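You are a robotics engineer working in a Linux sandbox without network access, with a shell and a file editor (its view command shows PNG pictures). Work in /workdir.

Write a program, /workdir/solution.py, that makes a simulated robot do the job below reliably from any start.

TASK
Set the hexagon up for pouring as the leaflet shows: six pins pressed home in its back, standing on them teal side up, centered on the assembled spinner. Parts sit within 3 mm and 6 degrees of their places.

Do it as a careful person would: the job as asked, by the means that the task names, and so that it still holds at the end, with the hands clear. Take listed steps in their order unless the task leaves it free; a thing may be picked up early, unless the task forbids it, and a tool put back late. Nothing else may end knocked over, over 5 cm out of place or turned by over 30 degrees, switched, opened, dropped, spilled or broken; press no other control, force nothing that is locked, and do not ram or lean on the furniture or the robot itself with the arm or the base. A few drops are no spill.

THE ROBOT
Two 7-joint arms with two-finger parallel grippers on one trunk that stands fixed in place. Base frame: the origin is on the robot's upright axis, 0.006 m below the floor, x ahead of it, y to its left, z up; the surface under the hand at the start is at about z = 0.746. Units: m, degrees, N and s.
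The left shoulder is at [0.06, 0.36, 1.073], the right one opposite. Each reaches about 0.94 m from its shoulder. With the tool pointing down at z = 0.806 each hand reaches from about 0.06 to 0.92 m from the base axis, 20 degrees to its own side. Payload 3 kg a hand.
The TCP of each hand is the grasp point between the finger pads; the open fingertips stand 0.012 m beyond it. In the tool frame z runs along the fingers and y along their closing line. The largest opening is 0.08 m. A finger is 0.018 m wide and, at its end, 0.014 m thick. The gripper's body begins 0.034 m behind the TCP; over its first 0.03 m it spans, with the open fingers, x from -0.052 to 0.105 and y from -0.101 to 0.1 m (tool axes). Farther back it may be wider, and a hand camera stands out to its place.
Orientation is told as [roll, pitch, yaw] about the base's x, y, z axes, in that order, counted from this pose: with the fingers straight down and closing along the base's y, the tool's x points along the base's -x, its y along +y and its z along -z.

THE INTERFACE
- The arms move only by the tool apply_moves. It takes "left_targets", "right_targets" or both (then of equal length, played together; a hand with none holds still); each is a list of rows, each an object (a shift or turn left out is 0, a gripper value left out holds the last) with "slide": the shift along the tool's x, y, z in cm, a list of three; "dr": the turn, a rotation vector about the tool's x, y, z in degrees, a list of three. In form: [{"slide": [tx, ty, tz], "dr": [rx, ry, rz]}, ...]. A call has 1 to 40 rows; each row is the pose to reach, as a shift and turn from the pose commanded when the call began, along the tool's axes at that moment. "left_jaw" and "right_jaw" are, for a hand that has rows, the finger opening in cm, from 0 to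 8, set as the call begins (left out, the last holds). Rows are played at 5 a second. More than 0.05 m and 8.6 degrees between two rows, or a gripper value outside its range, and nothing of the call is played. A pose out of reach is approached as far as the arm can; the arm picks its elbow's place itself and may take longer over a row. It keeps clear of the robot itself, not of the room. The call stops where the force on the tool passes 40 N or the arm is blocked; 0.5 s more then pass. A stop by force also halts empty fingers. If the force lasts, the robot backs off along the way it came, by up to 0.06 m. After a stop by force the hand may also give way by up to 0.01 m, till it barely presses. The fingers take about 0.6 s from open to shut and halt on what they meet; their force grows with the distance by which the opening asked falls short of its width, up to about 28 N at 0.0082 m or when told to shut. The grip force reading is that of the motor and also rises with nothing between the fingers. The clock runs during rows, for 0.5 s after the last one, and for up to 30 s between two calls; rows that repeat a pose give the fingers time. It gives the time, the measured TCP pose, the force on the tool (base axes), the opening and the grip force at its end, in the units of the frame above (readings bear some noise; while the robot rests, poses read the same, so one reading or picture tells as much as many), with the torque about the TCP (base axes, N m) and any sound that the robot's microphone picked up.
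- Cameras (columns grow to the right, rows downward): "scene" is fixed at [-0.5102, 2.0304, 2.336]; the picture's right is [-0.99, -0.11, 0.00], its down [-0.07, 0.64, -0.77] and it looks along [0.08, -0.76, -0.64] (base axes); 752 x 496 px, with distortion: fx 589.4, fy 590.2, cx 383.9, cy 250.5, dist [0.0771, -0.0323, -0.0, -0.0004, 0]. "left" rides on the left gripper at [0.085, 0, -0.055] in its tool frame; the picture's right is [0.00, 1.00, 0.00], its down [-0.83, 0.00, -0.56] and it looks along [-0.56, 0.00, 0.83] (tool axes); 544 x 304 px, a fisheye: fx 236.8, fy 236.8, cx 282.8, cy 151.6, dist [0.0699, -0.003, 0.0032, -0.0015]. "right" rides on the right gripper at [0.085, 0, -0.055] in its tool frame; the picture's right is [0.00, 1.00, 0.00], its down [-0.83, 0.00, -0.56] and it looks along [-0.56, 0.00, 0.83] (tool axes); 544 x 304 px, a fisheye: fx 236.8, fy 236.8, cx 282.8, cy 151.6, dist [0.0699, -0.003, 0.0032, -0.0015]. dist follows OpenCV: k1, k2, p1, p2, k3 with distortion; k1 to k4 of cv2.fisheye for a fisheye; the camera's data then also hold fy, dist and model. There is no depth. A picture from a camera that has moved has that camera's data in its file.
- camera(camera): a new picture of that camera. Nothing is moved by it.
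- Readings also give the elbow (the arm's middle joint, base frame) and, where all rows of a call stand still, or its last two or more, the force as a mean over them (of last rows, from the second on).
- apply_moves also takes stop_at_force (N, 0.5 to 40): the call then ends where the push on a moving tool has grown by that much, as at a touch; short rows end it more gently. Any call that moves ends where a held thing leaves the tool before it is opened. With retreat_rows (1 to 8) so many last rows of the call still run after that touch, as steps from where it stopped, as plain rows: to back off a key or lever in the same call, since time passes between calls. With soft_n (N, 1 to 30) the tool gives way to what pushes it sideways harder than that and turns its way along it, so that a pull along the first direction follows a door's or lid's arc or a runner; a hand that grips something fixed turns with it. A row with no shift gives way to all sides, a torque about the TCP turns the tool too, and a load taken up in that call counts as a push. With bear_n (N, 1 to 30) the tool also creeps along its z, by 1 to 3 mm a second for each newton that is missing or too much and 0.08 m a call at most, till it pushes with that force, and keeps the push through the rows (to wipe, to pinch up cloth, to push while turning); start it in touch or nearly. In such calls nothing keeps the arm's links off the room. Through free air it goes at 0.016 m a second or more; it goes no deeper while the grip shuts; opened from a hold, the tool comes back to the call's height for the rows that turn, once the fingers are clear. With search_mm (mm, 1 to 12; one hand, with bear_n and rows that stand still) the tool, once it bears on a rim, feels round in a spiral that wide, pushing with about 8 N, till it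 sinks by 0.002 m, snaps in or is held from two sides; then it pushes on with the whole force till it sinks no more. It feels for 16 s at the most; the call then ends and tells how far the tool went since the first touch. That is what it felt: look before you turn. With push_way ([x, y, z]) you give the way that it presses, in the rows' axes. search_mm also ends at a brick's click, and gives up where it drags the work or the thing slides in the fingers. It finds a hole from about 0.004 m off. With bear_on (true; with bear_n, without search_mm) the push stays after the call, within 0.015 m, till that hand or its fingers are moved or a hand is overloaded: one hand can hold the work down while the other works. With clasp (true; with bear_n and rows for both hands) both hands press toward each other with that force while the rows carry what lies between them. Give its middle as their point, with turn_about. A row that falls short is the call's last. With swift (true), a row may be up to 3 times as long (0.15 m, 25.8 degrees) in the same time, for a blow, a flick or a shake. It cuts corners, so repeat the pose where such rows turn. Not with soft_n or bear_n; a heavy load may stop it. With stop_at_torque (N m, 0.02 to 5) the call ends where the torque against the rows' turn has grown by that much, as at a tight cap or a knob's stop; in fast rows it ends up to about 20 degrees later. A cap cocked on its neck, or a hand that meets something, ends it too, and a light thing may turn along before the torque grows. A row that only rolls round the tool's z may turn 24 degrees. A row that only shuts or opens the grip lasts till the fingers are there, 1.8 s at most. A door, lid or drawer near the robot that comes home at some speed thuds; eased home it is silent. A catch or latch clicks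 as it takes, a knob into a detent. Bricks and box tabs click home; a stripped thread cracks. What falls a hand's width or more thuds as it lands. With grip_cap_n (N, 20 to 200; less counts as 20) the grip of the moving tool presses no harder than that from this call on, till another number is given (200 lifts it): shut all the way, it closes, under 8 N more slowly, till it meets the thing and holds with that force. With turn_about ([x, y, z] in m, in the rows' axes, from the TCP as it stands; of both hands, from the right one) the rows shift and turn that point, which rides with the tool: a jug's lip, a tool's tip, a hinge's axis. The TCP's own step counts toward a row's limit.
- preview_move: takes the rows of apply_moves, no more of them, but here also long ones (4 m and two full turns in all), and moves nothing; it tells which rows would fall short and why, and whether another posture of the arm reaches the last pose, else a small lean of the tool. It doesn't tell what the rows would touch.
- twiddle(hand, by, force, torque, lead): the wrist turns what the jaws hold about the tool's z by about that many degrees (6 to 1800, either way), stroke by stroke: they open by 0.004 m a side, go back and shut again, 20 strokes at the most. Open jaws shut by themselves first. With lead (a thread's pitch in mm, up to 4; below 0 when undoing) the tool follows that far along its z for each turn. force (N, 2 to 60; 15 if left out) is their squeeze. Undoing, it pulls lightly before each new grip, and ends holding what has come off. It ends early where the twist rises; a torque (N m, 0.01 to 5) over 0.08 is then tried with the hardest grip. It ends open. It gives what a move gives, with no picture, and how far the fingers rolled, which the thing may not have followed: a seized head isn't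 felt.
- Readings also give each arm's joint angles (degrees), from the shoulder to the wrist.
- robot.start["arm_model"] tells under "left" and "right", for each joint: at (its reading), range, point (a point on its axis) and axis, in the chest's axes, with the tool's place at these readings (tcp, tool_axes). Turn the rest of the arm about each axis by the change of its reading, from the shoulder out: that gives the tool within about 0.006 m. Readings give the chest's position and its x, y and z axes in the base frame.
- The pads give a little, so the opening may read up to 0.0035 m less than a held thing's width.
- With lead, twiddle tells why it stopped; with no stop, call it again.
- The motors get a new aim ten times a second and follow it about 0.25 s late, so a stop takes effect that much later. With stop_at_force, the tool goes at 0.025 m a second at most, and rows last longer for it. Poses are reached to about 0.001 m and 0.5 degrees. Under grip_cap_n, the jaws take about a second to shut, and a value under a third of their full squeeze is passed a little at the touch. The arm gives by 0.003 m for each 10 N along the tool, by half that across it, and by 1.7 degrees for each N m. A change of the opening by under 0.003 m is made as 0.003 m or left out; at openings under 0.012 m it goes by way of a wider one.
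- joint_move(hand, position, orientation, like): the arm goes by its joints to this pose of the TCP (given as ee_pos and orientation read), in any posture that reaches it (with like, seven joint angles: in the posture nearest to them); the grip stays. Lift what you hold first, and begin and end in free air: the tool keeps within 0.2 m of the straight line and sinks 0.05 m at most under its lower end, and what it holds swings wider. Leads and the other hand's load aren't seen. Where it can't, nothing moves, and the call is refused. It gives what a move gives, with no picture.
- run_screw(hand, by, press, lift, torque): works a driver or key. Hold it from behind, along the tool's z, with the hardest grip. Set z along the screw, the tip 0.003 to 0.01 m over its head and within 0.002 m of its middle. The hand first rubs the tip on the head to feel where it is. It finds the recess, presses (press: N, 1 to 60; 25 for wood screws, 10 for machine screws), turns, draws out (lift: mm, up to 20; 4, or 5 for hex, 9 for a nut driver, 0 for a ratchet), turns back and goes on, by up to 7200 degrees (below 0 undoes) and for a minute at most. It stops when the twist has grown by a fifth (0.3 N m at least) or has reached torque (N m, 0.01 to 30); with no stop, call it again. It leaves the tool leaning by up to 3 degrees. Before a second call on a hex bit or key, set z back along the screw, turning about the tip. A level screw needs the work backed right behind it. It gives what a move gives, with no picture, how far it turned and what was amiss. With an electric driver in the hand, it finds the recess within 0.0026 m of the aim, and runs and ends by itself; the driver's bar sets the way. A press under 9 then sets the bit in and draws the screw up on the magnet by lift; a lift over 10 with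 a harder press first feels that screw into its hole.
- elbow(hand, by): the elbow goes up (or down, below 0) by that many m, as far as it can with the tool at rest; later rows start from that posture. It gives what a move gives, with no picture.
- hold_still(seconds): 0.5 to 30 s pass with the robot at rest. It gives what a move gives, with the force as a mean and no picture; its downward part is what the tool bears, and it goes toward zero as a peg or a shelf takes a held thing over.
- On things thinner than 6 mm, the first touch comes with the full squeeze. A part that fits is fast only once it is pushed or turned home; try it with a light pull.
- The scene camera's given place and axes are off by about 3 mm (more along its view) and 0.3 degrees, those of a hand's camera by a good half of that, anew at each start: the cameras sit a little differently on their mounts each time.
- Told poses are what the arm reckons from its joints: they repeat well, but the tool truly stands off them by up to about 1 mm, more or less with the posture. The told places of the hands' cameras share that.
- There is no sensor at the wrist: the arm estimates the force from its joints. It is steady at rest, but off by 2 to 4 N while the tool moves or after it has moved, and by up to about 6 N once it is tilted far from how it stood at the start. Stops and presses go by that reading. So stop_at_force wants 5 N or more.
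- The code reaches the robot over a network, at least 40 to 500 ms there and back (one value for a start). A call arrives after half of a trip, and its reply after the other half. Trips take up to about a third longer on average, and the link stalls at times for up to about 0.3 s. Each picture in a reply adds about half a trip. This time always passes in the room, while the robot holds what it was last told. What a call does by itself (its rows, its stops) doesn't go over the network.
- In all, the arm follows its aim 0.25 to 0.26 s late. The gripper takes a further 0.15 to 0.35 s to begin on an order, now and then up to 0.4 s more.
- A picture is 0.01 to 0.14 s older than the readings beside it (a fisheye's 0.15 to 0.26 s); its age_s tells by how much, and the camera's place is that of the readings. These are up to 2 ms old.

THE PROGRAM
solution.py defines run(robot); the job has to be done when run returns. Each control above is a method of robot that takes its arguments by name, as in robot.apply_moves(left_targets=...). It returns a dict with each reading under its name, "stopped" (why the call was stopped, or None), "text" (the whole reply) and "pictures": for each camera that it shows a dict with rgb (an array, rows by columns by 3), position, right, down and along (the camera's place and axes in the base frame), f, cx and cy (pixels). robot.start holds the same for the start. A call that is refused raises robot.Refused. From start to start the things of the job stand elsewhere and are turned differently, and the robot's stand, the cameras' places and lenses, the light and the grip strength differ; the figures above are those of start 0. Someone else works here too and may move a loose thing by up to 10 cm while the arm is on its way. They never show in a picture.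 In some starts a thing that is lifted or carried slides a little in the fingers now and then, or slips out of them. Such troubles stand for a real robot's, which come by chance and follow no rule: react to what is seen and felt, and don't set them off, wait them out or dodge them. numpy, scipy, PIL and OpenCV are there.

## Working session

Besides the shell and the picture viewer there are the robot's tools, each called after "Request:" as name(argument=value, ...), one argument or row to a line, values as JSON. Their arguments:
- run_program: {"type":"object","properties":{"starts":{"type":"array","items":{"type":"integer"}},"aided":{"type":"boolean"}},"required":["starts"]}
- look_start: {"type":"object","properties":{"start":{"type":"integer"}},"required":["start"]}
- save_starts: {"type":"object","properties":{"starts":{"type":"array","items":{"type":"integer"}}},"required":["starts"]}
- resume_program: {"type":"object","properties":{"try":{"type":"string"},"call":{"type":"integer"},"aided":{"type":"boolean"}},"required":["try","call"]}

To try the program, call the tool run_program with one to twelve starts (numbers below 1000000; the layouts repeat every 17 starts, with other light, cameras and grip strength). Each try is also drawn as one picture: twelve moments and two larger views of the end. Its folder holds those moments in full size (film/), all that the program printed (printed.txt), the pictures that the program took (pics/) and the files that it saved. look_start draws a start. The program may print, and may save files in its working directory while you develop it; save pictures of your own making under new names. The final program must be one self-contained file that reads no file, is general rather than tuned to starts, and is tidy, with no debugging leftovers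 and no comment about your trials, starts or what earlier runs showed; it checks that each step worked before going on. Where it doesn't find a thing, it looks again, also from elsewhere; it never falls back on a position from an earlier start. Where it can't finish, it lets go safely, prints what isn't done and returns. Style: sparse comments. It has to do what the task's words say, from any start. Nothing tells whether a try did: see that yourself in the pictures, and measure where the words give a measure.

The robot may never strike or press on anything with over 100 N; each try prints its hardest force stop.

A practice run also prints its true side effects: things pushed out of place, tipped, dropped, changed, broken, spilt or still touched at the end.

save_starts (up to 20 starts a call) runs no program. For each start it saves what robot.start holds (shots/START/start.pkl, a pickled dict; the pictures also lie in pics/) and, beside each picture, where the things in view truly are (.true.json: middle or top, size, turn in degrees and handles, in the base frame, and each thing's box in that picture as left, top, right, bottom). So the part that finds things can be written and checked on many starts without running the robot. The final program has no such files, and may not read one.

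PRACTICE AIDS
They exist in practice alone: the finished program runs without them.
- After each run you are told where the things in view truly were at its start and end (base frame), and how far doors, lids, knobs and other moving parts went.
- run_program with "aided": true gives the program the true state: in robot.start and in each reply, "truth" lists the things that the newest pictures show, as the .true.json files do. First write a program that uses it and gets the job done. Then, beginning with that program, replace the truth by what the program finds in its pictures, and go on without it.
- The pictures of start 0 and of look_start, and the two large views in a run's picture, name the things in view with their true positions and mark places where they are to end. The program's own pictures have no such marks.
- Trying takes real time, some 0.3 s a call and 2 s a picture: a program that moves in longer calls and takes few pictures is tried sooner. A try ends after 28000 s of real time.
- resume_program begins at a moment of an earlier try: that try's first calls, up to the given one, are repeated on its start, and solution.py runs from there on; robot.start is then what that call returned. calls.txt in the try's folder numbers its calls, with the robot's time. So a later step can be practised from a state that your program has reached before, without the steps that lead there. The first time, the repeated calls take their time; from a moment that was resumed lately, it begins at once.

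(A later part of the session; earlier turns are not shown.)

```bash
cd /workdir && cat src/e_bench.py
```

```text
# ---------------------------------------------------------------- the bench

PARK = {h: (vec(0.4, 0.56 * SIDE[h], 1.05), down(0)) for h in HANDS}
TIERS = {"platter": [(PLATTER_R, PLATTER_RIM)],
         "foot": [(FOOT_R + 1, 6), (48, 12), (20, 17), (7, SPINDLE_TOP - FOOT_RIM)],
         "disc": [(DISC_R + 1, 0), (KNOB_R + 1, KNOB)]}
BAR_WAYS = heading(30 + 60 * np.arange(6))
HOLE_PLACES = HOLES * heading(60 * np.arange(6))


def hand_points(opening):
    """Points on the hand, in the tool's frame, each with the room in mm that it wants beside it."""
    half = opening / MM / 2
    fingers = [(x, side * (half + y * thick), z, 0) for side in (-1, 1) for z, thick in ((12, 14), (-3, 15), (-18, 21))
               for x in (-9, -3, 3, 9) for y in (0, 0.5, 1)]
    body = [(x, y, z, 10) for x in (-18, 18) for y in np.linspace(-95, 95, 10) for z in (-34, -90)]
    rest = [(x, y, z, 15) for x, z in ((-48, -44), (-48, -82), (55, -45), (92, -47), (95, -75)) for y in (-20, 20)]
    wrist = [(55 * x, 55 * y, z, 15) for x, y, _ in heading(np.arange(0, 360, 60)) for z in (-130, -220)]
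    points = np.array(fingers + body + rest + wrist)
    return points[:, :3] * MM, points[:, 3]


class Bench:
    """What is known of the work, and safe ways to move and look over it."""

    def __init__(self, robot):
        self.rig = Rig(robot)
        self.parts, self.pins, self.filled = {}, [], [False] * 6
        self.top, self.scale = 0.748, 1.0
        self.held, self.widths = {h: None for h in HANDS}, {h: 0.0 for h in HANDS}
        self.surveys = 0

    # -- room to move

    def solids(self, P, skip=()):
        """For each thing, in mm: how far the points are beside it, and how far over its top."""
        board = self.parts["board"].local(P)
        u, v, h = np.moveaxis(board, -1, 0)
        yield -1e3 + 0 * h, h + BOARD_THICK
        yield (np.abs(board) - BOARD_HALF)[..., :2].max(-1), h
        yield (np.abs(board - RACK_AT) - RACK_HALF)[..., :2].max(-1), h - RACK_AT[2]
        yield np.hypot(u - PEG_AT[0], v - PEG_AT[1]) - 8, h - PEG_AT[2]
        yield np.maximum(LEAFLET_FROM + 0.3 * h - v, np.abs(u) - 300), h - 280
        yield np.maximum(u - CLOTH_FROM + 0.5 * h, -40 - v), h - 125
        for name in set(self.parts) - {"board", *skip}:
            q = self.parts[name].local(P)
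            if name == "hexagon":
                out = (q @ BAR_WAYS.T).max(-1)
                yield np.maximum(out - APOTHEM, RECESS - out), q[..., 2]
                yield out - APOTHEM, q[..., 2] + RECESS_DEEP
                for hole in HOLE_PLACES[self.filled]:
                    yield np.linalg.norm((q - hole)[..., :2], axis=-1) - PIN_R, q[..., 2] - HEAD
            if name == "face":
                yield (q @ BAR_WAYS.T).max(-1) - APOTHEM, q[..., 2]
            for r, top in TIERS.get(name, ()):
                yield np.hypot(q[..., 0], q[..., 1]) - r, q[..., 2] - top
        for pin in () if "pins" in skip else self.pins:
            if pin not in skip:
                for c, r, top in pin.outline():
                    yield np.linalg.norm((P - c)[..., :2], axis=-1) / MM - r, (P[..., 2] - top) / MM

    def clearance(self, P, room=0, skip=()):
        """The least gap in mm between a set of points and the things; a gap in height counts threefold."""
        return np.min([np.maximum(beside - room, 3 * over).min(-1) for beside, over in self.solids(P, skip)], 0)

    def hand_clearance(self, poses, opening, skip=()):
        points, room = hand_points(opening)
        return self.clearance(np.array([p + points @ R.T for p, R in poses]), room, skip)

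    def ground(self, p):
        """The height of what a thing at p would lie on."""
        gaps = [over for beside, over in self.solids(p, ["pins"]) if beside < 0 < over]
        return p[2] - min(gaps, default=0) * MM * self.scale

    def open_spot(self):
        """A place on the board that is far from all things and that both hands reach well."""
        places = self.parts["board"].at(np.mgrid[-300:301:15, -120:121:15, 1:2].reshape(3, -1).T)
        room = np.min([np.where(over < 0, beside, 60) for beside, over in self.solids(places)], 0)
        stretch = np.max([np.linalg.norm((places - SHOULDER[h])[:, :2], axis=1) for h in HANDS], 0) / MM
        inward = (BOARD_HALF - np.abs(self.parts["board"].local(places)))[:, 1]
        score = np.minimum(room, inward - 15).clip(None, 55) - 0.02 * stretch - (stretch - 720).clip(0)
        return at_height(places[score.argmax()], self.top)

    # -- moving

    def follow(self, hand, path, jaw=None):
        stopped = self.rig.play({hand: path}, {hand: jaw})
        if stopped:
            raise Trouble(f"the {hand} hand was stopped: {stopped}")

    def go(self, hand, poses, jaw=None, step=0.04, rest=1, about=ORIGIN, within=2.5 * MM):
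        """Moves through poses; if the last is not met within so much, once more from where the hand reads."""
        for _ in range(2):
            path = self.rig.route(hand, poses, step, about)
            self.follow(hand, path + path[-1:] * rest, jaw)
            p, R = self.rig.pose(hand)
            if max(norm(p - path[-1][0]), angle_between(R, path[-1][1]) * MM) < within:
                return
            self.rig.aim[hand], poses, step, within = (p, R), poses[-1:], 0.005, np.inf

    def step_by(self, hand, d, **options):
        p, R = self.rig.aim[hand]
        self.go(hand, [(p + d, R)], **options)

    def go_exactly(self, hand, p, R, **options):
        self.go(hand, [(p, R)], within=0.4 * MM, **options)

    def fly(self, hand, p, R, jaw=None, under=0.015, rest=1):
        """Goes to a pose by the lowest clear way; the load may reach so far under the hand."""
        p0, R0 = self.rig.aim[hand]
        for height in (0, 0.07, 0.11, 0.16, 0.22):
            z = self.top + height
            rise, over = (at_height(p0, max(p0[2], z)), R0), (at_height(p, max(p[2], z)), R)
            way = [(q - UP * under, Q) for q, Q in self.rig.line(hand, *over, 0.025, rise)]
            if self.hand_clearance(way, max(self.rig.opening(hand), jaw or 0)).min() > 20:
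                break
        self.go(hand, [rise] * bool(z > p0[2]) + [over] + [(p, R)] * bool(z > p[2]), jaw, rest=rest)

    def park(self, hand):
        p, R = self.rig.aim[hand]
        if norm(p - PARK[hand][0]) > 0.02:
            self.go(hand, [(at_height(p, max(p[2], self.top + 0.19)), R), PARK[hand]], rest=0)

    def work_with(self, hand):
        self.park(other(hand))

    def lower(self, hand, p, force=8):
        """Goes gently to p or until the hand touches something; returns how far short it ended."""
        self.rig.move(hand, p, step=0.005, stop_at_force=force)
        return norm(self.rig.pose(hand)[0] - p)

    def ease(self, hand):
        """Takes the push off a hand without moving it."""
        self.rig.move(hand, *self.rig.pose(hand), step=0.005)

    def best_pose(self, hand, poses, opening, skip=(), costs=0.0, enough=4.5):
        """Of poses to work in, the one in reach with the most room less its cost: (pose, score)."""
        room = self.hand_clearance(poses, opening, skip)
        fit = [gap > 1.2 and in_reach(hand, p, R) and in_reach(hand, p + 0.05 * UP, R) for gap, (p, R) in zip(room, poses)]
        score = np.where(fit, np.minimum(room, enough) - costs, -np.inf)
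        return (poses[score.argmax()] if any(fit) else None), score.max()

    def pick(self, hand, pose, opening, widths, depth=0.016, name=None, squeeze=0.0):
        """Comes down on a thing and shuts the jaws, which have to end between two widths."""
        p, R = pose
        before = p - depth * R[:, 2]
        self.work_with(hand)
        self.fly(hand, before + 0.02 * UP, R, opening, under=0.005, rest=2 * bool(name))
        if name:
            seen = self.parts[name].fitted([self.rig.look(hand)], (6, 4, 3, 2))
            log("last look", name, np.round((seen.p - self.parts[name].p) / MM, 1), round(seen.share, 2))
            if seen.share < 0.5 or apart(seen.p, self.parts[name].p) > 2.5 * MM:
                raise Trouble(f"the {name} has moved")
        self.go_exactly(hand, before, R, step=0.012)
        if self.lower(hand, p) > 3 * MM:
            raise Trouble("something is in the way of the fingers")
        if not widths[0] <= self.shut(hand, pose, squeeze) <= widths[1]:
            raise Trouble("the fingers did not get a proper hold")

    def shut(self, hand, back, squeeze=0.0):
        """Grips; back is the pose in which the load can be put down again."""
        self.held[hand], self.widths[hand] = back, self.rig.grip(hand, squeeze)
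        log("gripped", hand, self.widths[hand])
        return self.widths[hand]

    def holds(self, hand):
        return self.held[hand] is not None and self.rig.opening(hand) > 0.7 * self.widths[hand] - 0.6 * MM

    def release(self, hand, opening):
        self.ease(hand)
        self.rig.grip(hand, opening, rows=4)
        self.held[hand] = None

    def put_down(self, hand, pose, under=0.03):
        p, R = pose
        if apart(self.rig.aim[hand][0], p) > 0.004:
            self.fly(hand, p + UP * 0.02, R, under=under, rest=0)
        self.lower(hand, p, force=6)
        self.release(hand, min(0.08, max(0.012, self.rig.opening(hand) + 0.018)))
        self.step_by(hand, UP * 0.04, step=0.02, rest=0)

    def recover(self):
        """Puts back what the hands hold, and takes them clear."""
        for hand in sorted(HANDS, key=self.holds):
            self.ease(hand)
            if self.holds(hand):
                self.put_down(hand, self.held[hand])
            self.held[hand] = None
            self.step_by(hand, -0.04 * self.rig.aim[hand][1][:, 2], step=0.02, rest=0)
            self.park(hand)

    # -- looking

    def look_from(self, hand, p, R, jaw=0.08):
        """Takes a picture from a pose, or from one nearer to the shoulder if that is out of reach or too tight."""
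        self.work_with(hand)
        jaw = None if self.held[hand] else jaw
        for _ in range(30):
            if in_reach(hand, p, R) and self.hand_clearance([(p, R)], 0.08)[0] > 20:
                break
            if abs(wrist_turn(hand, p, R)) > 150:
                R = turn(UP, -10 * np.sign(wrist_turn(hand, p, R))) @ R
            else:
                p = p + 0.012 * unit(at_height(SHOULDER[hand] - p, 0)) + 0.005 * UP
        self.fly(hand, p, R, jaw, under=0, rest=2)
        return self.rig.look(hand)

    def look_at(self, hand, c, distance=0.22, turns=(35, -35), slant=14):
        azimuth = bearing(c - SHOULDER[hand])
        return [self.look_from(hand, *eye(c, distance, azimuth + a * SIDE[hand], slant)) for a in turns]

    def overview(self):
        """Pictures of the whole table from both hands, from a little elsewhere each time."""
        shift = vec(0.04, 0.05, 0) * (0, 1, -1)[self.surveys % 3]
        self.surveys += 1
        views = []
        for x, slant in ((0.42, 0), (0.66, 8)):
            poses = {h: eye(vec(x, 0.3 * SIDE[h], self.top) + shift, 0.42, 0, slant) for h in HANDS}
            paths = {h: self.rig.line(h, *poses[h]) + [poses[h]] * 2 for h in HANDS}
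            if self.rig.play(paths, {h: None if self.held[h] else 0.08 for h in HANDS}):
                raise Trouble("the hands were stopped on their way to look")
            views += [self.rig.look(h) for h in HANDS]
        return views

    def search(self, name, views, taken=(), **doubts):
        shape = SHAPES[name]
        guess = Plan(views, self.top + shape.level * MM * self.scale).search(shape, self.scale, taken)
        part = guess.fitted(views, **doubts)
        return part if guess.share > 0.4 and part.share > 0.4 else None

    def find_parts(self, views, rise):
        taken = []
        for name, r in (("board", 0), ("platter", 0.11), ("hexagon", 0.1), ("disc", 0.07), ("foot", 0.07)):
            part = self.search(name, views, taken=taken, rise=rise)
            if part is None:
                raise Trouble(f"the {name} is not to be seen")
            self.parts[name] = part
            taken.append((part.p, r))

    def survey(self):
        """Finds the kit, its size and the board's height, and how the cameras sit."""
        for hand in HANDS:
            self.step_by(hand, UP * max(0.0, 0.98 - self.rig.aim[hand][0][2]), rest=0)
        views = self.overview()
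        plans = [Plan(views, z) for z in (0.752, 0.761, 0.77, 0.779)]
        guesses = [plan.search(SHAPES["platter"], k) for plan in plans for k in (0.93, 0.97, 1.01, 1.05)]
        platter = max(guesses, key=lambda part: part.share).fitted(views, (5, 4, 3, 2, 2), rise=10, scale=0.05)
        self.top, self.scale = platter.at([0, 0, -PLATTER_FLOOR])[2], platter.scale
        self.find_parts(views, rise=2)
        found = []
        for hand, name in (("left", "platter"), ("right", "hexagon")):
            for _ in range(3):
                c = self.parts[name].p
                close = self.look_at(hand, c, 0.22, (80, 0, -80, -160), 24)
                part = self.search(name, close, rise=3) or self.parts[name]
                self.rig.mount[hand], part = calibrate(close, part)
                if part.share > 0.6 and apart(part.p, c) < 0.05:
                    break
                self.parts[name] = part
            else:
                raise Trouble(f"the {name} can't be measured")
            found.append((part.at([0, 0, -part.shape.level])[2], part.scale))
        self.top, self.scale = np.mean(found, 0)
        for view in views:
            view.remount(self.rig.mount[view.hand])
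        self.find_parts(views, rise=0.01)
        self.note_spots(views + close)

    def hunt(self, name, views):
        """Looks for a part that has gone from its place and may lie higher, lower or aslant."""
        known = self.parts[name]
        taken = [(part.p, 0.04) for key, part in self.parts.items() if key in ("foot", "disc") and key != name
                 and name in ("foot", "disc") and apart(part.p, known.p) > 0.03]
        level = known.shape.level * MM * self.scale
        heights = {round(z, 2): z for z in (self.top + level + vec(-0.012, 0, 0.015, 0.03)).tolist() + [known.p[2]]}
        guess = max((Plan(views, z).search(known.shape, self.scale, taken) for z in heights.values()), key=lambda g: g.share)
        best = guess.fitted(views)
        for S in [np.eye(3)] + [turn(heading(a), lean) for lean in (10, 22) for a in range(0, 360, 45)]:
            if best.share > 0.8:
                break
            fit = guess.turned(S, guess.p).fitted(views, (12, 9, 6, 4, 3, 2), rise=12, tilt=8)
            best = fit if fit.share > best.share + 0.08 else best
        log("hunt", name, round(guess.share, 2), round(best.share, 2), best.p, round(tilt_of(best.R[:, 2]), 1))
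        return best if best.share > 0.4 else None

    def refind(self, name, hand, slant=14, **doubts):
        """Measures a part from close by; looks farther if it is not where it was."""
        known = self.parts[name]
        for attempt in range(4):
            views = self.look_at(hand, known.p, turns=(35, -35) if attempt < 2 else (70, 0, -70), slant=slant)
            part = known.fitted(views, **doubts)
            log("refind", name, np.round((part.p - known.p) / MM, 1), round(tilt_of(part.R[:, 2]), 1), round(part.share, 2))
            if part.share > 0.65:
                self.parts[name] = part
                return part, views
            found = self.hunt(name, views)
            if attempt or not found:
                self.park(hand)
                found = self.hunt(name, self.overview()) or found
            known = found or known
            if tilt_of(known.R[:, 2]) > 2 or abs(known.p[2] - self.parts[name].p[2]) > 2 * MM:
                doubts = dict(rise=5, tilt=4)
            self.parts[name] = known
        raise Trouble(f"the {name} can't be found")

    def note_spots(self, views, reach=np.inf, near=ORIGIN):
        """Lists red spots that no known pin accounts for as pins to be looked at."""
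        board, panel = self.parts["board"], self.parts["hexagon"]
        for view in sorted(views, key=lambda v: v.p[2]):
            known = [pin.c for pin in self.pins] + list(panel.at(HOLE_PLACES[self.filled] + UP * HEAD / 2))
            for c in red_spots(view, self.top + 0.009):
                u, v, _ = board.local(c)
                ray = unit(c - view.p)
                new = all(norm(np.cross(k - view.p, ray)) > 0.016 for k in known)
                if new and abs(u) < 560 and -290 < v < 215 and apart(c, near) < reach:
                    self.pins.append(Pin(c, UP, self.scale, miss=None))
```

```bash
cd /workdir && cat src/f_pins.py
```

```text
# ---------------------------------------------------------------- getting the pins

TIPS = 12 * MM
GRIP_DEPTH = 14.5


def yaws_of(hand, p, step=30):
    """Turns about the upright, from the middle of the wrist's range outward."""
    offsets = np.array(sorted(range(-150, 151, step), key=abs))
    return bearing(p - SHOULDER[hand]) - 45 * SIDE[hand] + offsets, np.abs(offsets)


def pin_views(bench, hand, c):
    """Two close pictures of a pin, from where nothing hides it."""
    def eyes(yaw):
        p, R = eye(c, 0.13, yaw, 12)
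        return [(p + d * R[:, 1], R) for d in (0.04, -0.04)]

    def openness(yaw):
        sight = [c + t * (p + R @ CAMERA_AT - c) for p, R in eyes(yaw) for t in np.arange(0.06, 0.5, 0.04)]
        return min(bench.clearance(np.array(sight), 0, ["pins"]), 8)

    yaws = bearing(c - SHOULDER[hand]) + SIDE[hand] * vec(0, -45, 45, -90, 90, -135)
    return [bench.look_from(hand, *pose, jaw=0.05) for pose in eyes(max(yaws, key=openness))]


def over_rack(bench, c, margin=5):
    off = np.abs(bench.parts["board"].local(c) - RACK_AT)
    return off[0] < RACK_HALF[0] and off[1] < margin


def hole_under(bench, c):
    gaps = np.linalg.norm((bench.parts["hexagon"].local(c) - HOLE_PLACES)[:, :2], axis=1)
    return gaps.argmin() if gaps.min() < 5 else None


def as_it_rests(bench, pin):
    """Rounds a measured pin to the way that pins stand or lie, where it is close to that."""
    mm, ground = MM * pin.scale, bench.ground(pin.c)
    c, n = pin.c + 0.8 * MM * UP, pin.n
    if tilt_of(n) < 30 and (over_rack(bench, c) or hole_under(bench, c) is not None):
        n = -n * np.sign(n[2])
    if tilt_of(n) < 12 and abs(c[2] - ground - 8 * mm) < 3 * mm:
        c, n = at_height(c, ground + 8 * mm), UP * np.sign(n[2])
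    elif tilt_of(n) > 81 and abs(c[2] - ground - 6.8 * mm) < 2.4 * mm:
        c, n = at_height(c, ground + 6.8 * mm), at_height(n, 0)
    return Pin(c, n, pin.scale, pin.miss)


def examine(bench, hand, near):
    """Measures the pins round a place; returns the one at that place, if there is one."""
    views = pin_views(bench, hand, near)
    bench.pins = [pin for pin in bench.pins if apart(pin.c, near) > 0.055]
    bench.note_spots(views, 0.15, near)
    spots = sorted((pin for pin in bench.pins if apart(pin.c, near) <= 0.055), key=lambda pin: apart(pin.c, near))
    bench.pins = [pin for pin in bench.pins if pin not in spots]
    for spot in spots or [Pin(near, UP, bench.scale)]:
        pin = find_pin(views, spot.c, bench.scale)
        if pin is None or pin.miss > 0.3 or abs(pin.c[2] - bench.top - 0.025) > 0.04:
            if apart(spot.c, near) > 0.02:
                bench.pins.append(spot)
            continue
        pin, hole = as_it_rests(bench, pin), hole_under(bench, pin.c)
        if hole is not None and pin.n[2] < -0.9:
            bench.filled[hole] = True
        elif all(norm(pin.c - known.c) > 0.008 for known in bench.pins):
            bench.pins.append(pin)
    close = [pin for pin in bench.pins if pin.miss is not None and apart(pin.c, near) < 0.035]
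    return min(close, key=lambda pin: apart(pin.c, near), default=None)


def in_tool(pin, pose):
    """The pin in the frame of a tool whose jaws have shut on it."""
    p, R = pose
    flat = vec(1, 0, 1)
    return Pin((pin.c - p) @ R * flat, pin.n @ R * flat, pin.scale)


def in_room(pin, pose):
    p, R = pose
    return Pin(p + R @ pin.c, R @ pin.n, pin.scale)


def needle_grip(bench, pin):
    """Where the left hand can pinch the needle of a pin that lies or stands on its head."""
    if pin.n[2] > 0.9:
        yaws, costs = yaws_of("left", pin.c)
        poses = [(pin.at(HEAD + 1) + TIPS * UP, down(yaw)) for yaw in yaws]
        return bench.best_pose("left", poses, 0.012, [pin], 0.003 * costs)[0]
    if abs(pin.n[2]) > 0.2:
        return None
    R = axes(-UP, pin.n)
    p = at_height(pin.at(HEAD) + 10.5 * MM * R[:, 0], pin.at(HEAD + 4)[2] - 6.8 * MM * pin.scale + TIPS + 1.6 * MM)
    return bench.best_pose("left", [(p, R)], 0.012, [pin])[0]


def body_grip(bench, hand, pin):
    """The best way to take a pin by its head or its two ends: (pose, opening), or None."""
    z = max(bench.ground(pin.c) + 1.6 * MM, pin.c[2] - 5.2 * MM) + TIPS
    shifts = vec(0, 3, -3, 6, -6)
    grips = []
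    for yaw in bearing(pin.n) + np.arange(0, 360, 15):
        R = down(yaw)
        across = (pin.extremes() - pin.c) @ R[:, 1]
        opening, middle = np.ptp(across) + 5 * MM, pin.c + R[:, 1] * (across.max() + across.min()) / 2
        along = abs(pin.n @ R[:, 1])
        cost = 3 * along * abs(pin.n @ R[:, 0]) + 0.5 * along + 0.15 * np.abs(shifts)
        poses = [(at_height(middle + d * MM * R[:, 0], z), R) for d in shifts]
        pose, score = bench.best_pose(hand, poses, opening, [pin], cost + 0.002 * abs(wrist_turn(hand, pin.c, R)))
        grips += [(score, pose, opening)] * (pose is not None)
    return max(grips, key=lambda grip: grip[0])[1:] if grips else None


def lay_out(bench, hand, pin, grip):
    """Carries a pin to an open place and lays it so that the left hand can get at its needle."""
    (p, R), opening = grip
    bench.pick(hand, (p, R), opening, (0.005, 0.028))
    bench.pins.remove(pin)
    spot = bench.open_spot()
    rise = max(bench.top + 0.8 * MM - pin.extremes()[:, 2].min(), bench.top + 1.6 * MM + TIPS - p[2])
    spins = [turn(UP, a) for a in range(0, 360, 15)]
    poses = [(at_height(spot, pin.c[2] + rise) + S @ (p - pin.c), S @ R) for S in spins]
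    costs = [0.02 * max(60.0, abs(wrist_turn("left", spot, down(bearing(-S @ pin.n))))) + 0.003 * angle_between(S, spins[0])
             for S in spins]
    pose = bench.best_pose(hand, poses, opening, costs=np.array(costs))[0]
    if pose is None:
        raise Trouble("there is no room to lay a pin")
    bench.pins.insert(0, Pin(spot + 0.007 * UP, UP, bench.scale, miss=None))
    bench.step_by(hand, 0.03 * UP, step=0.015, rest=0)
    bench.put_down(hand, pose, under=0.01)


def hand_over(bench, held):
    """The right hand takes the head of the pin that the left one holds by its needle."""
    rig = bench.rig
    lean = (90 + np.degrees(np.arctan2(-held.n[2], held.n[0]))) / 2
    giving, R = rpy(0, -lean, -90), rpy(0, -lean, 90)
    spot = bench.open_spot()
    for height in np.arange(0.06, 0.2, 0.01):
        c = spot + height * UP
        poses = [(c - giving @ held.c, giving)] + [(c + R @ vec(0, y, -0.04), R) for y in (0.035, -0.035)]
        if bench.hand_clearance(poses + [(c, R)], 0.06).min() > 45:
            break
    bench.fly("left", *poses[0], rest=2)
    pin = in_room(held, rig.pose("left"))
    bench.fly("right", c - 0.13 * R[:, 2], R, 0.06, rest=0)
    views = []
    for pose in poses[1:]:
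        bench.go("right", [pose], rest=2)
        views.append(rig.look("right"))
    for _ in range(2):
        patches = [Patch(view, pin.c) for view in views]
        if not all(patch.shows_pin for patch in patches):
            raise Trouble("the pin is not in the left hand")
        pin = refine_pin(patches, pin, [3 * MM] * 3 + [0.1] * 2)
    log("handover", np.round((pin.c - c) @ R / MM, 1), np.round(pin.n @ R, 2), round(pin.miss, 2))
    if pin.miss > 0.4 or norm(pin.c - c) > 0.01 or pin.n @ R[:, 2] < 0.9:
        raise Trouble("the pin sits badly in the left hand")
    if pin.n @ R[:, 2] < np.cos(np.radians(7)):
        R = axes(pin.n, R[:, 0])
    p = pin.c + R[:, 2] * ((GRIP_DEPTH - HEAD / 2) * MM * pin.scale - TIPS)
    bench.go_exactly("right", p - 0.022 * R[:, 2], R, jaw=0.024, rest=2)
    bench.step_by("right", 0.022 * R[:, 2], step=0.006)
    if not 0.008 < bench.shut("right", (spot + UP * 0.024, down(yaws_of("right", spot)[0][0]))) < 0.016:
        bench.release("right", 0.024)
        raise Trouble("the right hand missed the pin's head")
    bench.release("left", 0.012)
    bench.step_by("left", 0.01 * R[:, 2] - 0.06 * giving[:, 2], step=0.025, rest=0)
    bench.park("left")
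    return in_tool(Pin(pin.c, R[:, 2], pin.scale), (p, R))


def fetch_pin(bench):
    """Works on the next loose pin; returns how it sits in the right hand once it is there, needle outward."""
    near = bench.pins[0].c
    left_reaches = in_reach("left", near + 0.014 * UP, down(yaws_of("left", near)[0][0]))
    hands = ["left", "right"] if left_reaches and not over_rack(bench, near, 10) else ["right", "left"]
    for hand in hands[:1 + left_reaches]:
        pin = examine(bench, hand, near)
        log("examined", hand, near, None if pin is None else (pin.c, pin.n, round(pin.miss, 2)))
        if pin is None:
            return None
        near = pin.c
        if pin.n[2] < -0.9:
            yaws, costs = yaws_of("right", near)
            poses = [(pin.at(GRIP_DEPTH) - TIPS * pin.n, axes(pin.n, -heading(yaw))) for yaw in yaws]
            pose = bench.best_pose("right", [(p + MM * UP, R) for p, R in poses], 0.022, [pin], 0.003 * costs)[0]
            if hand == "right" and pose:
                bench.pick(hand, pose, 0.022, (0.008, 0.016), depth=0.02)
                bench.pins.remove(pin)
                bench.step_by(hand, -0.03 * pin.n, step=0.01, rest=0)
                return in_tool(pin, pose)
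            continue
        pose = needle_grip(bench, pin)
        if pose and hand == "left":
            bench.pick(hand, pose, 0.012, (-0.004, 0.003))
            bench.pins.remove(pin)
            bench.step_by(hand, 0.03 * UP, step=0.015, rest=0)
            return hand_over(bench, in_tool(pin, pose))
        grip = None if pose else body_grip(bench, hand, pin)
        if grip:
            return lay_out(bench, hand, pin, grip)
    bench.pins.remove(pin)
    bench.pins.append(pin)
    return None


def look_for_pins(bench):
    """Looks over the board and the table round it from close above."""
    board, shift = bench.parts["board"], 35.0 * (0, 1, -1)[bench.surveys % 3]
    bench.surveys += 1
    for u, v in ((360, -130), (360, 80), (130, 80), (130, -130), (-100, -130), (-100, 80), (-330, -40)):
        c = board.at([u + shift, v, 0])
        hand = min(HANDS, key=lambda h: apart(c, SHOULDER[h]))
        bench.note_spots(bench.look_at(hand, c, 0.26, (shift,), 8))
        if len(bench.pins) > bench.filled.count(False):
            break


# ---------------------------------------------------------------- setting the pins

def pressing_pose(bench, hole):
    yaws, costs = yaws_of("right", hole)
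    poses = [(hole + UP * (TIPS + 2 * MM), down(yaw)) for yaw in yaws]
    return bench.best_pose("right", poses, 0.022, ["hexagon", "pins"], 0.02 * costs, enough=15)[0]


def usable_holes(bench, panel):
    """The holes that have the board under them and that the right hand gets at."""
    holes = panel.at(HOLE_PLACES)
    inside = (BOARD_HALF - np.abs(bench.parts["board"].local(holes)))[:, :2].min(1)
    return [i for i in range(6) if inside[i] > 5 and pressing_pose(bench, holes[i]) is not None]


def bar_grips(panel):
    """Poses that pinch one of the frame's bars from above."""
    return [(panel.at(way * (APOTHEM + RECESS) / 2 - 8.5 * UP) + TIPS * panel.R[:, 2],
             axes(-panel.R[:, 2], panel.R @ np.cross(way, side * UP))) for way in BAR_WAYS for side in (1, -1)]


def shift_hexagon(bench):
    """Moves the hexagon to where all its holes are usable, if there is such a place; tells whether it did."""
    panel, board, foot = (bench.parts[name] for name in ("hexagon", "board", "foot"))
    outline = np.vstack([polygon(hexagon(a), 6, 0)[0] for a in (APOTHEM, 60, 35, 12)]) - (THICK - 3) * UP
    places = board.at(np.mgrid[-340:341:10, -80:81:10, THICK:THICK + 1].reshape(3, -1).T)
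    options = []
    for spin in (0, 15, -15, 30):
        R = turn(UP, bearing(panel.R[:, 0]) + spin)
        holes = places[:, None] + HOLE_PLACES @ R.T * MM * bench.scale
        good = (BOARD_HALF - np.abs(board.local(holes)))[..., :2].min((1, 2)) > 10
        good &= np.linalg.norm((holes - SHOULDER["right"])[..., :2], axis=2).max(1) < 0.76
        for c in places[good]:
            crowding = max(0.0, 0.225 - apart(c, foot.p))
            options.append((apart(c, panel.p) + 3 * crowding + 3e-4 * abs(spin), Part(panel.shape, c, R, bench.scale)))
    for _, goal in sorted(options, key=lambda option: option[0]):
        if bench.clearance(goal.at(outline), 0, ["hexagon"]) < 6 or len(usable_holes(bench, goal)) < 6:
            continue
        grips = list(zip(bar_grips(panel), bar_grips(goal)))
        scores = [min(bench.best_pose("right", [pose], 0.038, ["hexagon"], enough=10)[1] for pose in pair)
                  - 0.005 * abs(wrist_turn("right", *pair[0])) for pair in grips]
        if max(scores) > 0:
            start, end = grips[int(np.argmax(scores))]
            bench.pick("right", start, 0.038, (0.01, 0.029), name="hexagon", squeeze=0.011)
            bench.go("right", [(start[0] + 0.05 * UP, start[1]), (end[0] + 0.05 * UP, end[1]), (end[0] + 0.012 * UP, end[1])],
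                     step=0.015)
            bench.parts["hexagon"] = goal
            bench.put_down("right", end)
            return True
    return False


def standing_pins(views, panel):
    """For each hole, the pin that the pictures show in it, or None."""
    pins = []
    for hole in HOLE_PLACES:
        pin = Pin(panel.at(hole + UP * HEAD / 2), -panel.R[:, 2], panel.scale)
        patches = [patch for patch in (Patch(view, pin.c) for view in views) if patch.shows_pin]
        pin = refine_pin(patches, pin, [1.5 * MM] * 3 + [0.1] * 2) if len(patches) > 1 else None
        if pin: log("  hole", np.round(panel.local(pin.c) - hole, 1), round(tilt_of(pin.n), 1), round(pin.miss, 2))
        upright = pin and pin.miss < 0.5 and tilt_of(pin.n) < 25 and apart(panel.local(pin.c), hole) < 4
        pins.append(pin if upright else None)
    return pins


def check_hexagon(bench):
    panel, views = bench.refind("hexagon", "right")
    pins = standing_pins(views, panel)
    bench.filled = [pin is not None for pin in pins]
    return pins


def push(bench, p):
    """Presses the right hand down toward p, harder step by step, until a pin snaps in or the push is firm."""
    rig = bench.rig
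    for depth in np.arange(0, 14, 1.5) * MM:
        stopped = rig.move("right", p - depth * UP, step=0.002)
        proud = rig.pose("right")[0][2] - p[2]
        log("   push", round(depth / MM, 1), round(proud / MM, 1), rig.force("right"), "snap" in rig.reply["text"])
        if stopped or "snap" in rig.reply["text"] or rig.force("right")[2] > 29 or proud + depth > 11.5 * MM:
            break
    return proud


def insert(bench, held):
    rig = bench.rig
    for _ in range(4):
        panel = bench.parts["hexagon"]
        empty = [i for i in usable_holes(bench, panel) if not bench.filled[i]]
        if not empty:
            raise Trouble("no empty hole can be got at")
        hole = panel.at(HOLE_PLACES[empty[0]])
        R = pressing_pose(bench, hole)[1] @ axes(held.n, vec(1, 0, 0)).T
        bench.fly("right", hole - R @ held.at(HEAD + NEEDLE) + 0.02 * UP, R, under=0.015, rest=2)
        view = rig.look("right")
        expected = in_room(held, view.tool)
        patch = Patch(view, expected.c, 20 * MM)
        if not patch.shows_pin or rig.opening("right") < 0.007:
            raise Trouble("the pin is not in the right hand")
        pin, seen = refine_pin([patch], expected, [1.5 * MM] * 3 + [0.2] * 2), panel.fitted([view], (4, 3, 2, 2))
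        log("hover", np.round((pin.c - expected.c) @ R / MM, 1), np.round(pin.n @ R, 2), round(pin.miss, 2), "hex", np.round((seen.at(HOLE_PLACES[empty[0]]) - hole) / MM, 1), round(seen.share, 2))
        if seen.share < 0.55 or apart(seen.p, panel.p) > 0.008:
            check_hexagon(bench)
            continue
        if norm(pin.c - expected.c) > 2.5 * MM or pin.n @ expected.n < np.cos(np.radians(10)):
            held = in_tool(pin, view.tool)
            continue
        bench.parts["hexagon"], hole = seen, seen.at(HOLE_PLACES[empty[0]])
        hover = hole - R @ held.at(HEAD + NEEDLE) + 0.003 * UP
        home = hover - (3 + NEEDLE * bench.scale) * MM * UP
        bench.go_exactly("right", hover, R, step=0.008)
        short = bench.lower("right", home + 3 * MM * UP)
        log("short", round(short / MM, 1), rig.force("right"))
        if short < 3.5 * MM and push(bench, home) < 5 * MM:
            bench.release("right", 0.024)
            bench.step_by("right", 0.03 * UP, step=0.015, rest=0)
            bench.filled[empty[0]] = True
            return
        bench.go("right", [(hover + 0.017 * UP, R)], step=0.008)
        check_hexagon(bench)
    raise Trouble("the pin did not go into its hole")


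def press_home(bench, holes):
    """Presses on the pins' heads with shut fingertips."""
    for i in holes:
        head = bench.parts["hexagon"].at(HOLE_PLACES[i] + HEAD * UP)
        pose = pressing_pose(bench, head - HEAD * MM * UP)
        if pose is None:
            raise Trouble("a pin can't be got at to press it")
        bench.fly("right", head + (TIPS + 0.02) * UP, pose[1], jaw=0, under=0, rest=0)
        bench.go_exactly("right", head + (TIPS + 0.007) * UP, pose[1], step=0.01)
        bench.lower("right", head + (TIPS - 0.004) * UP)
        log("touch", i, round((bench.rig.pose("right")[0][2] - TIPS - head[2]) / MM, 1), bench.rig.force("right"))
        proud = push(bench, head + (TIPS - 0.004) * UP)
        log("pressed", i, round(proud / MM, 1), bench.rig.force("right"), "snap" in bench.rig.reply["text"])
        bench.go("right", [(head + (TIPS + 0.02) * UP, pose[1])], step=0.012, rest=0)


def set_pins(bench):
    check_hexagon(bench)
    for _ in range(40):
        if len(usable_holes(bench, bench.parts["hexagon"])) < 6:
            if shift_hexagon(bench):
                check_hexagon(bench)
        if all(bench.filled):
            check_hexagon(bench)
            press_home(bench, [i for i in usable_holes(bench, bench.parts["hexagon"]) if bench.filled[i]])
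            pins = check_hexagon(bench)
            if all(pins):
                bench.pins = []
                return
        elif not bench.pins:
            look_for_pins(bench)
        else:
            held = fetch_pin(bench)
            if held:
                insert(bench, held)
    raise Trouble("not all six pins are home")
```

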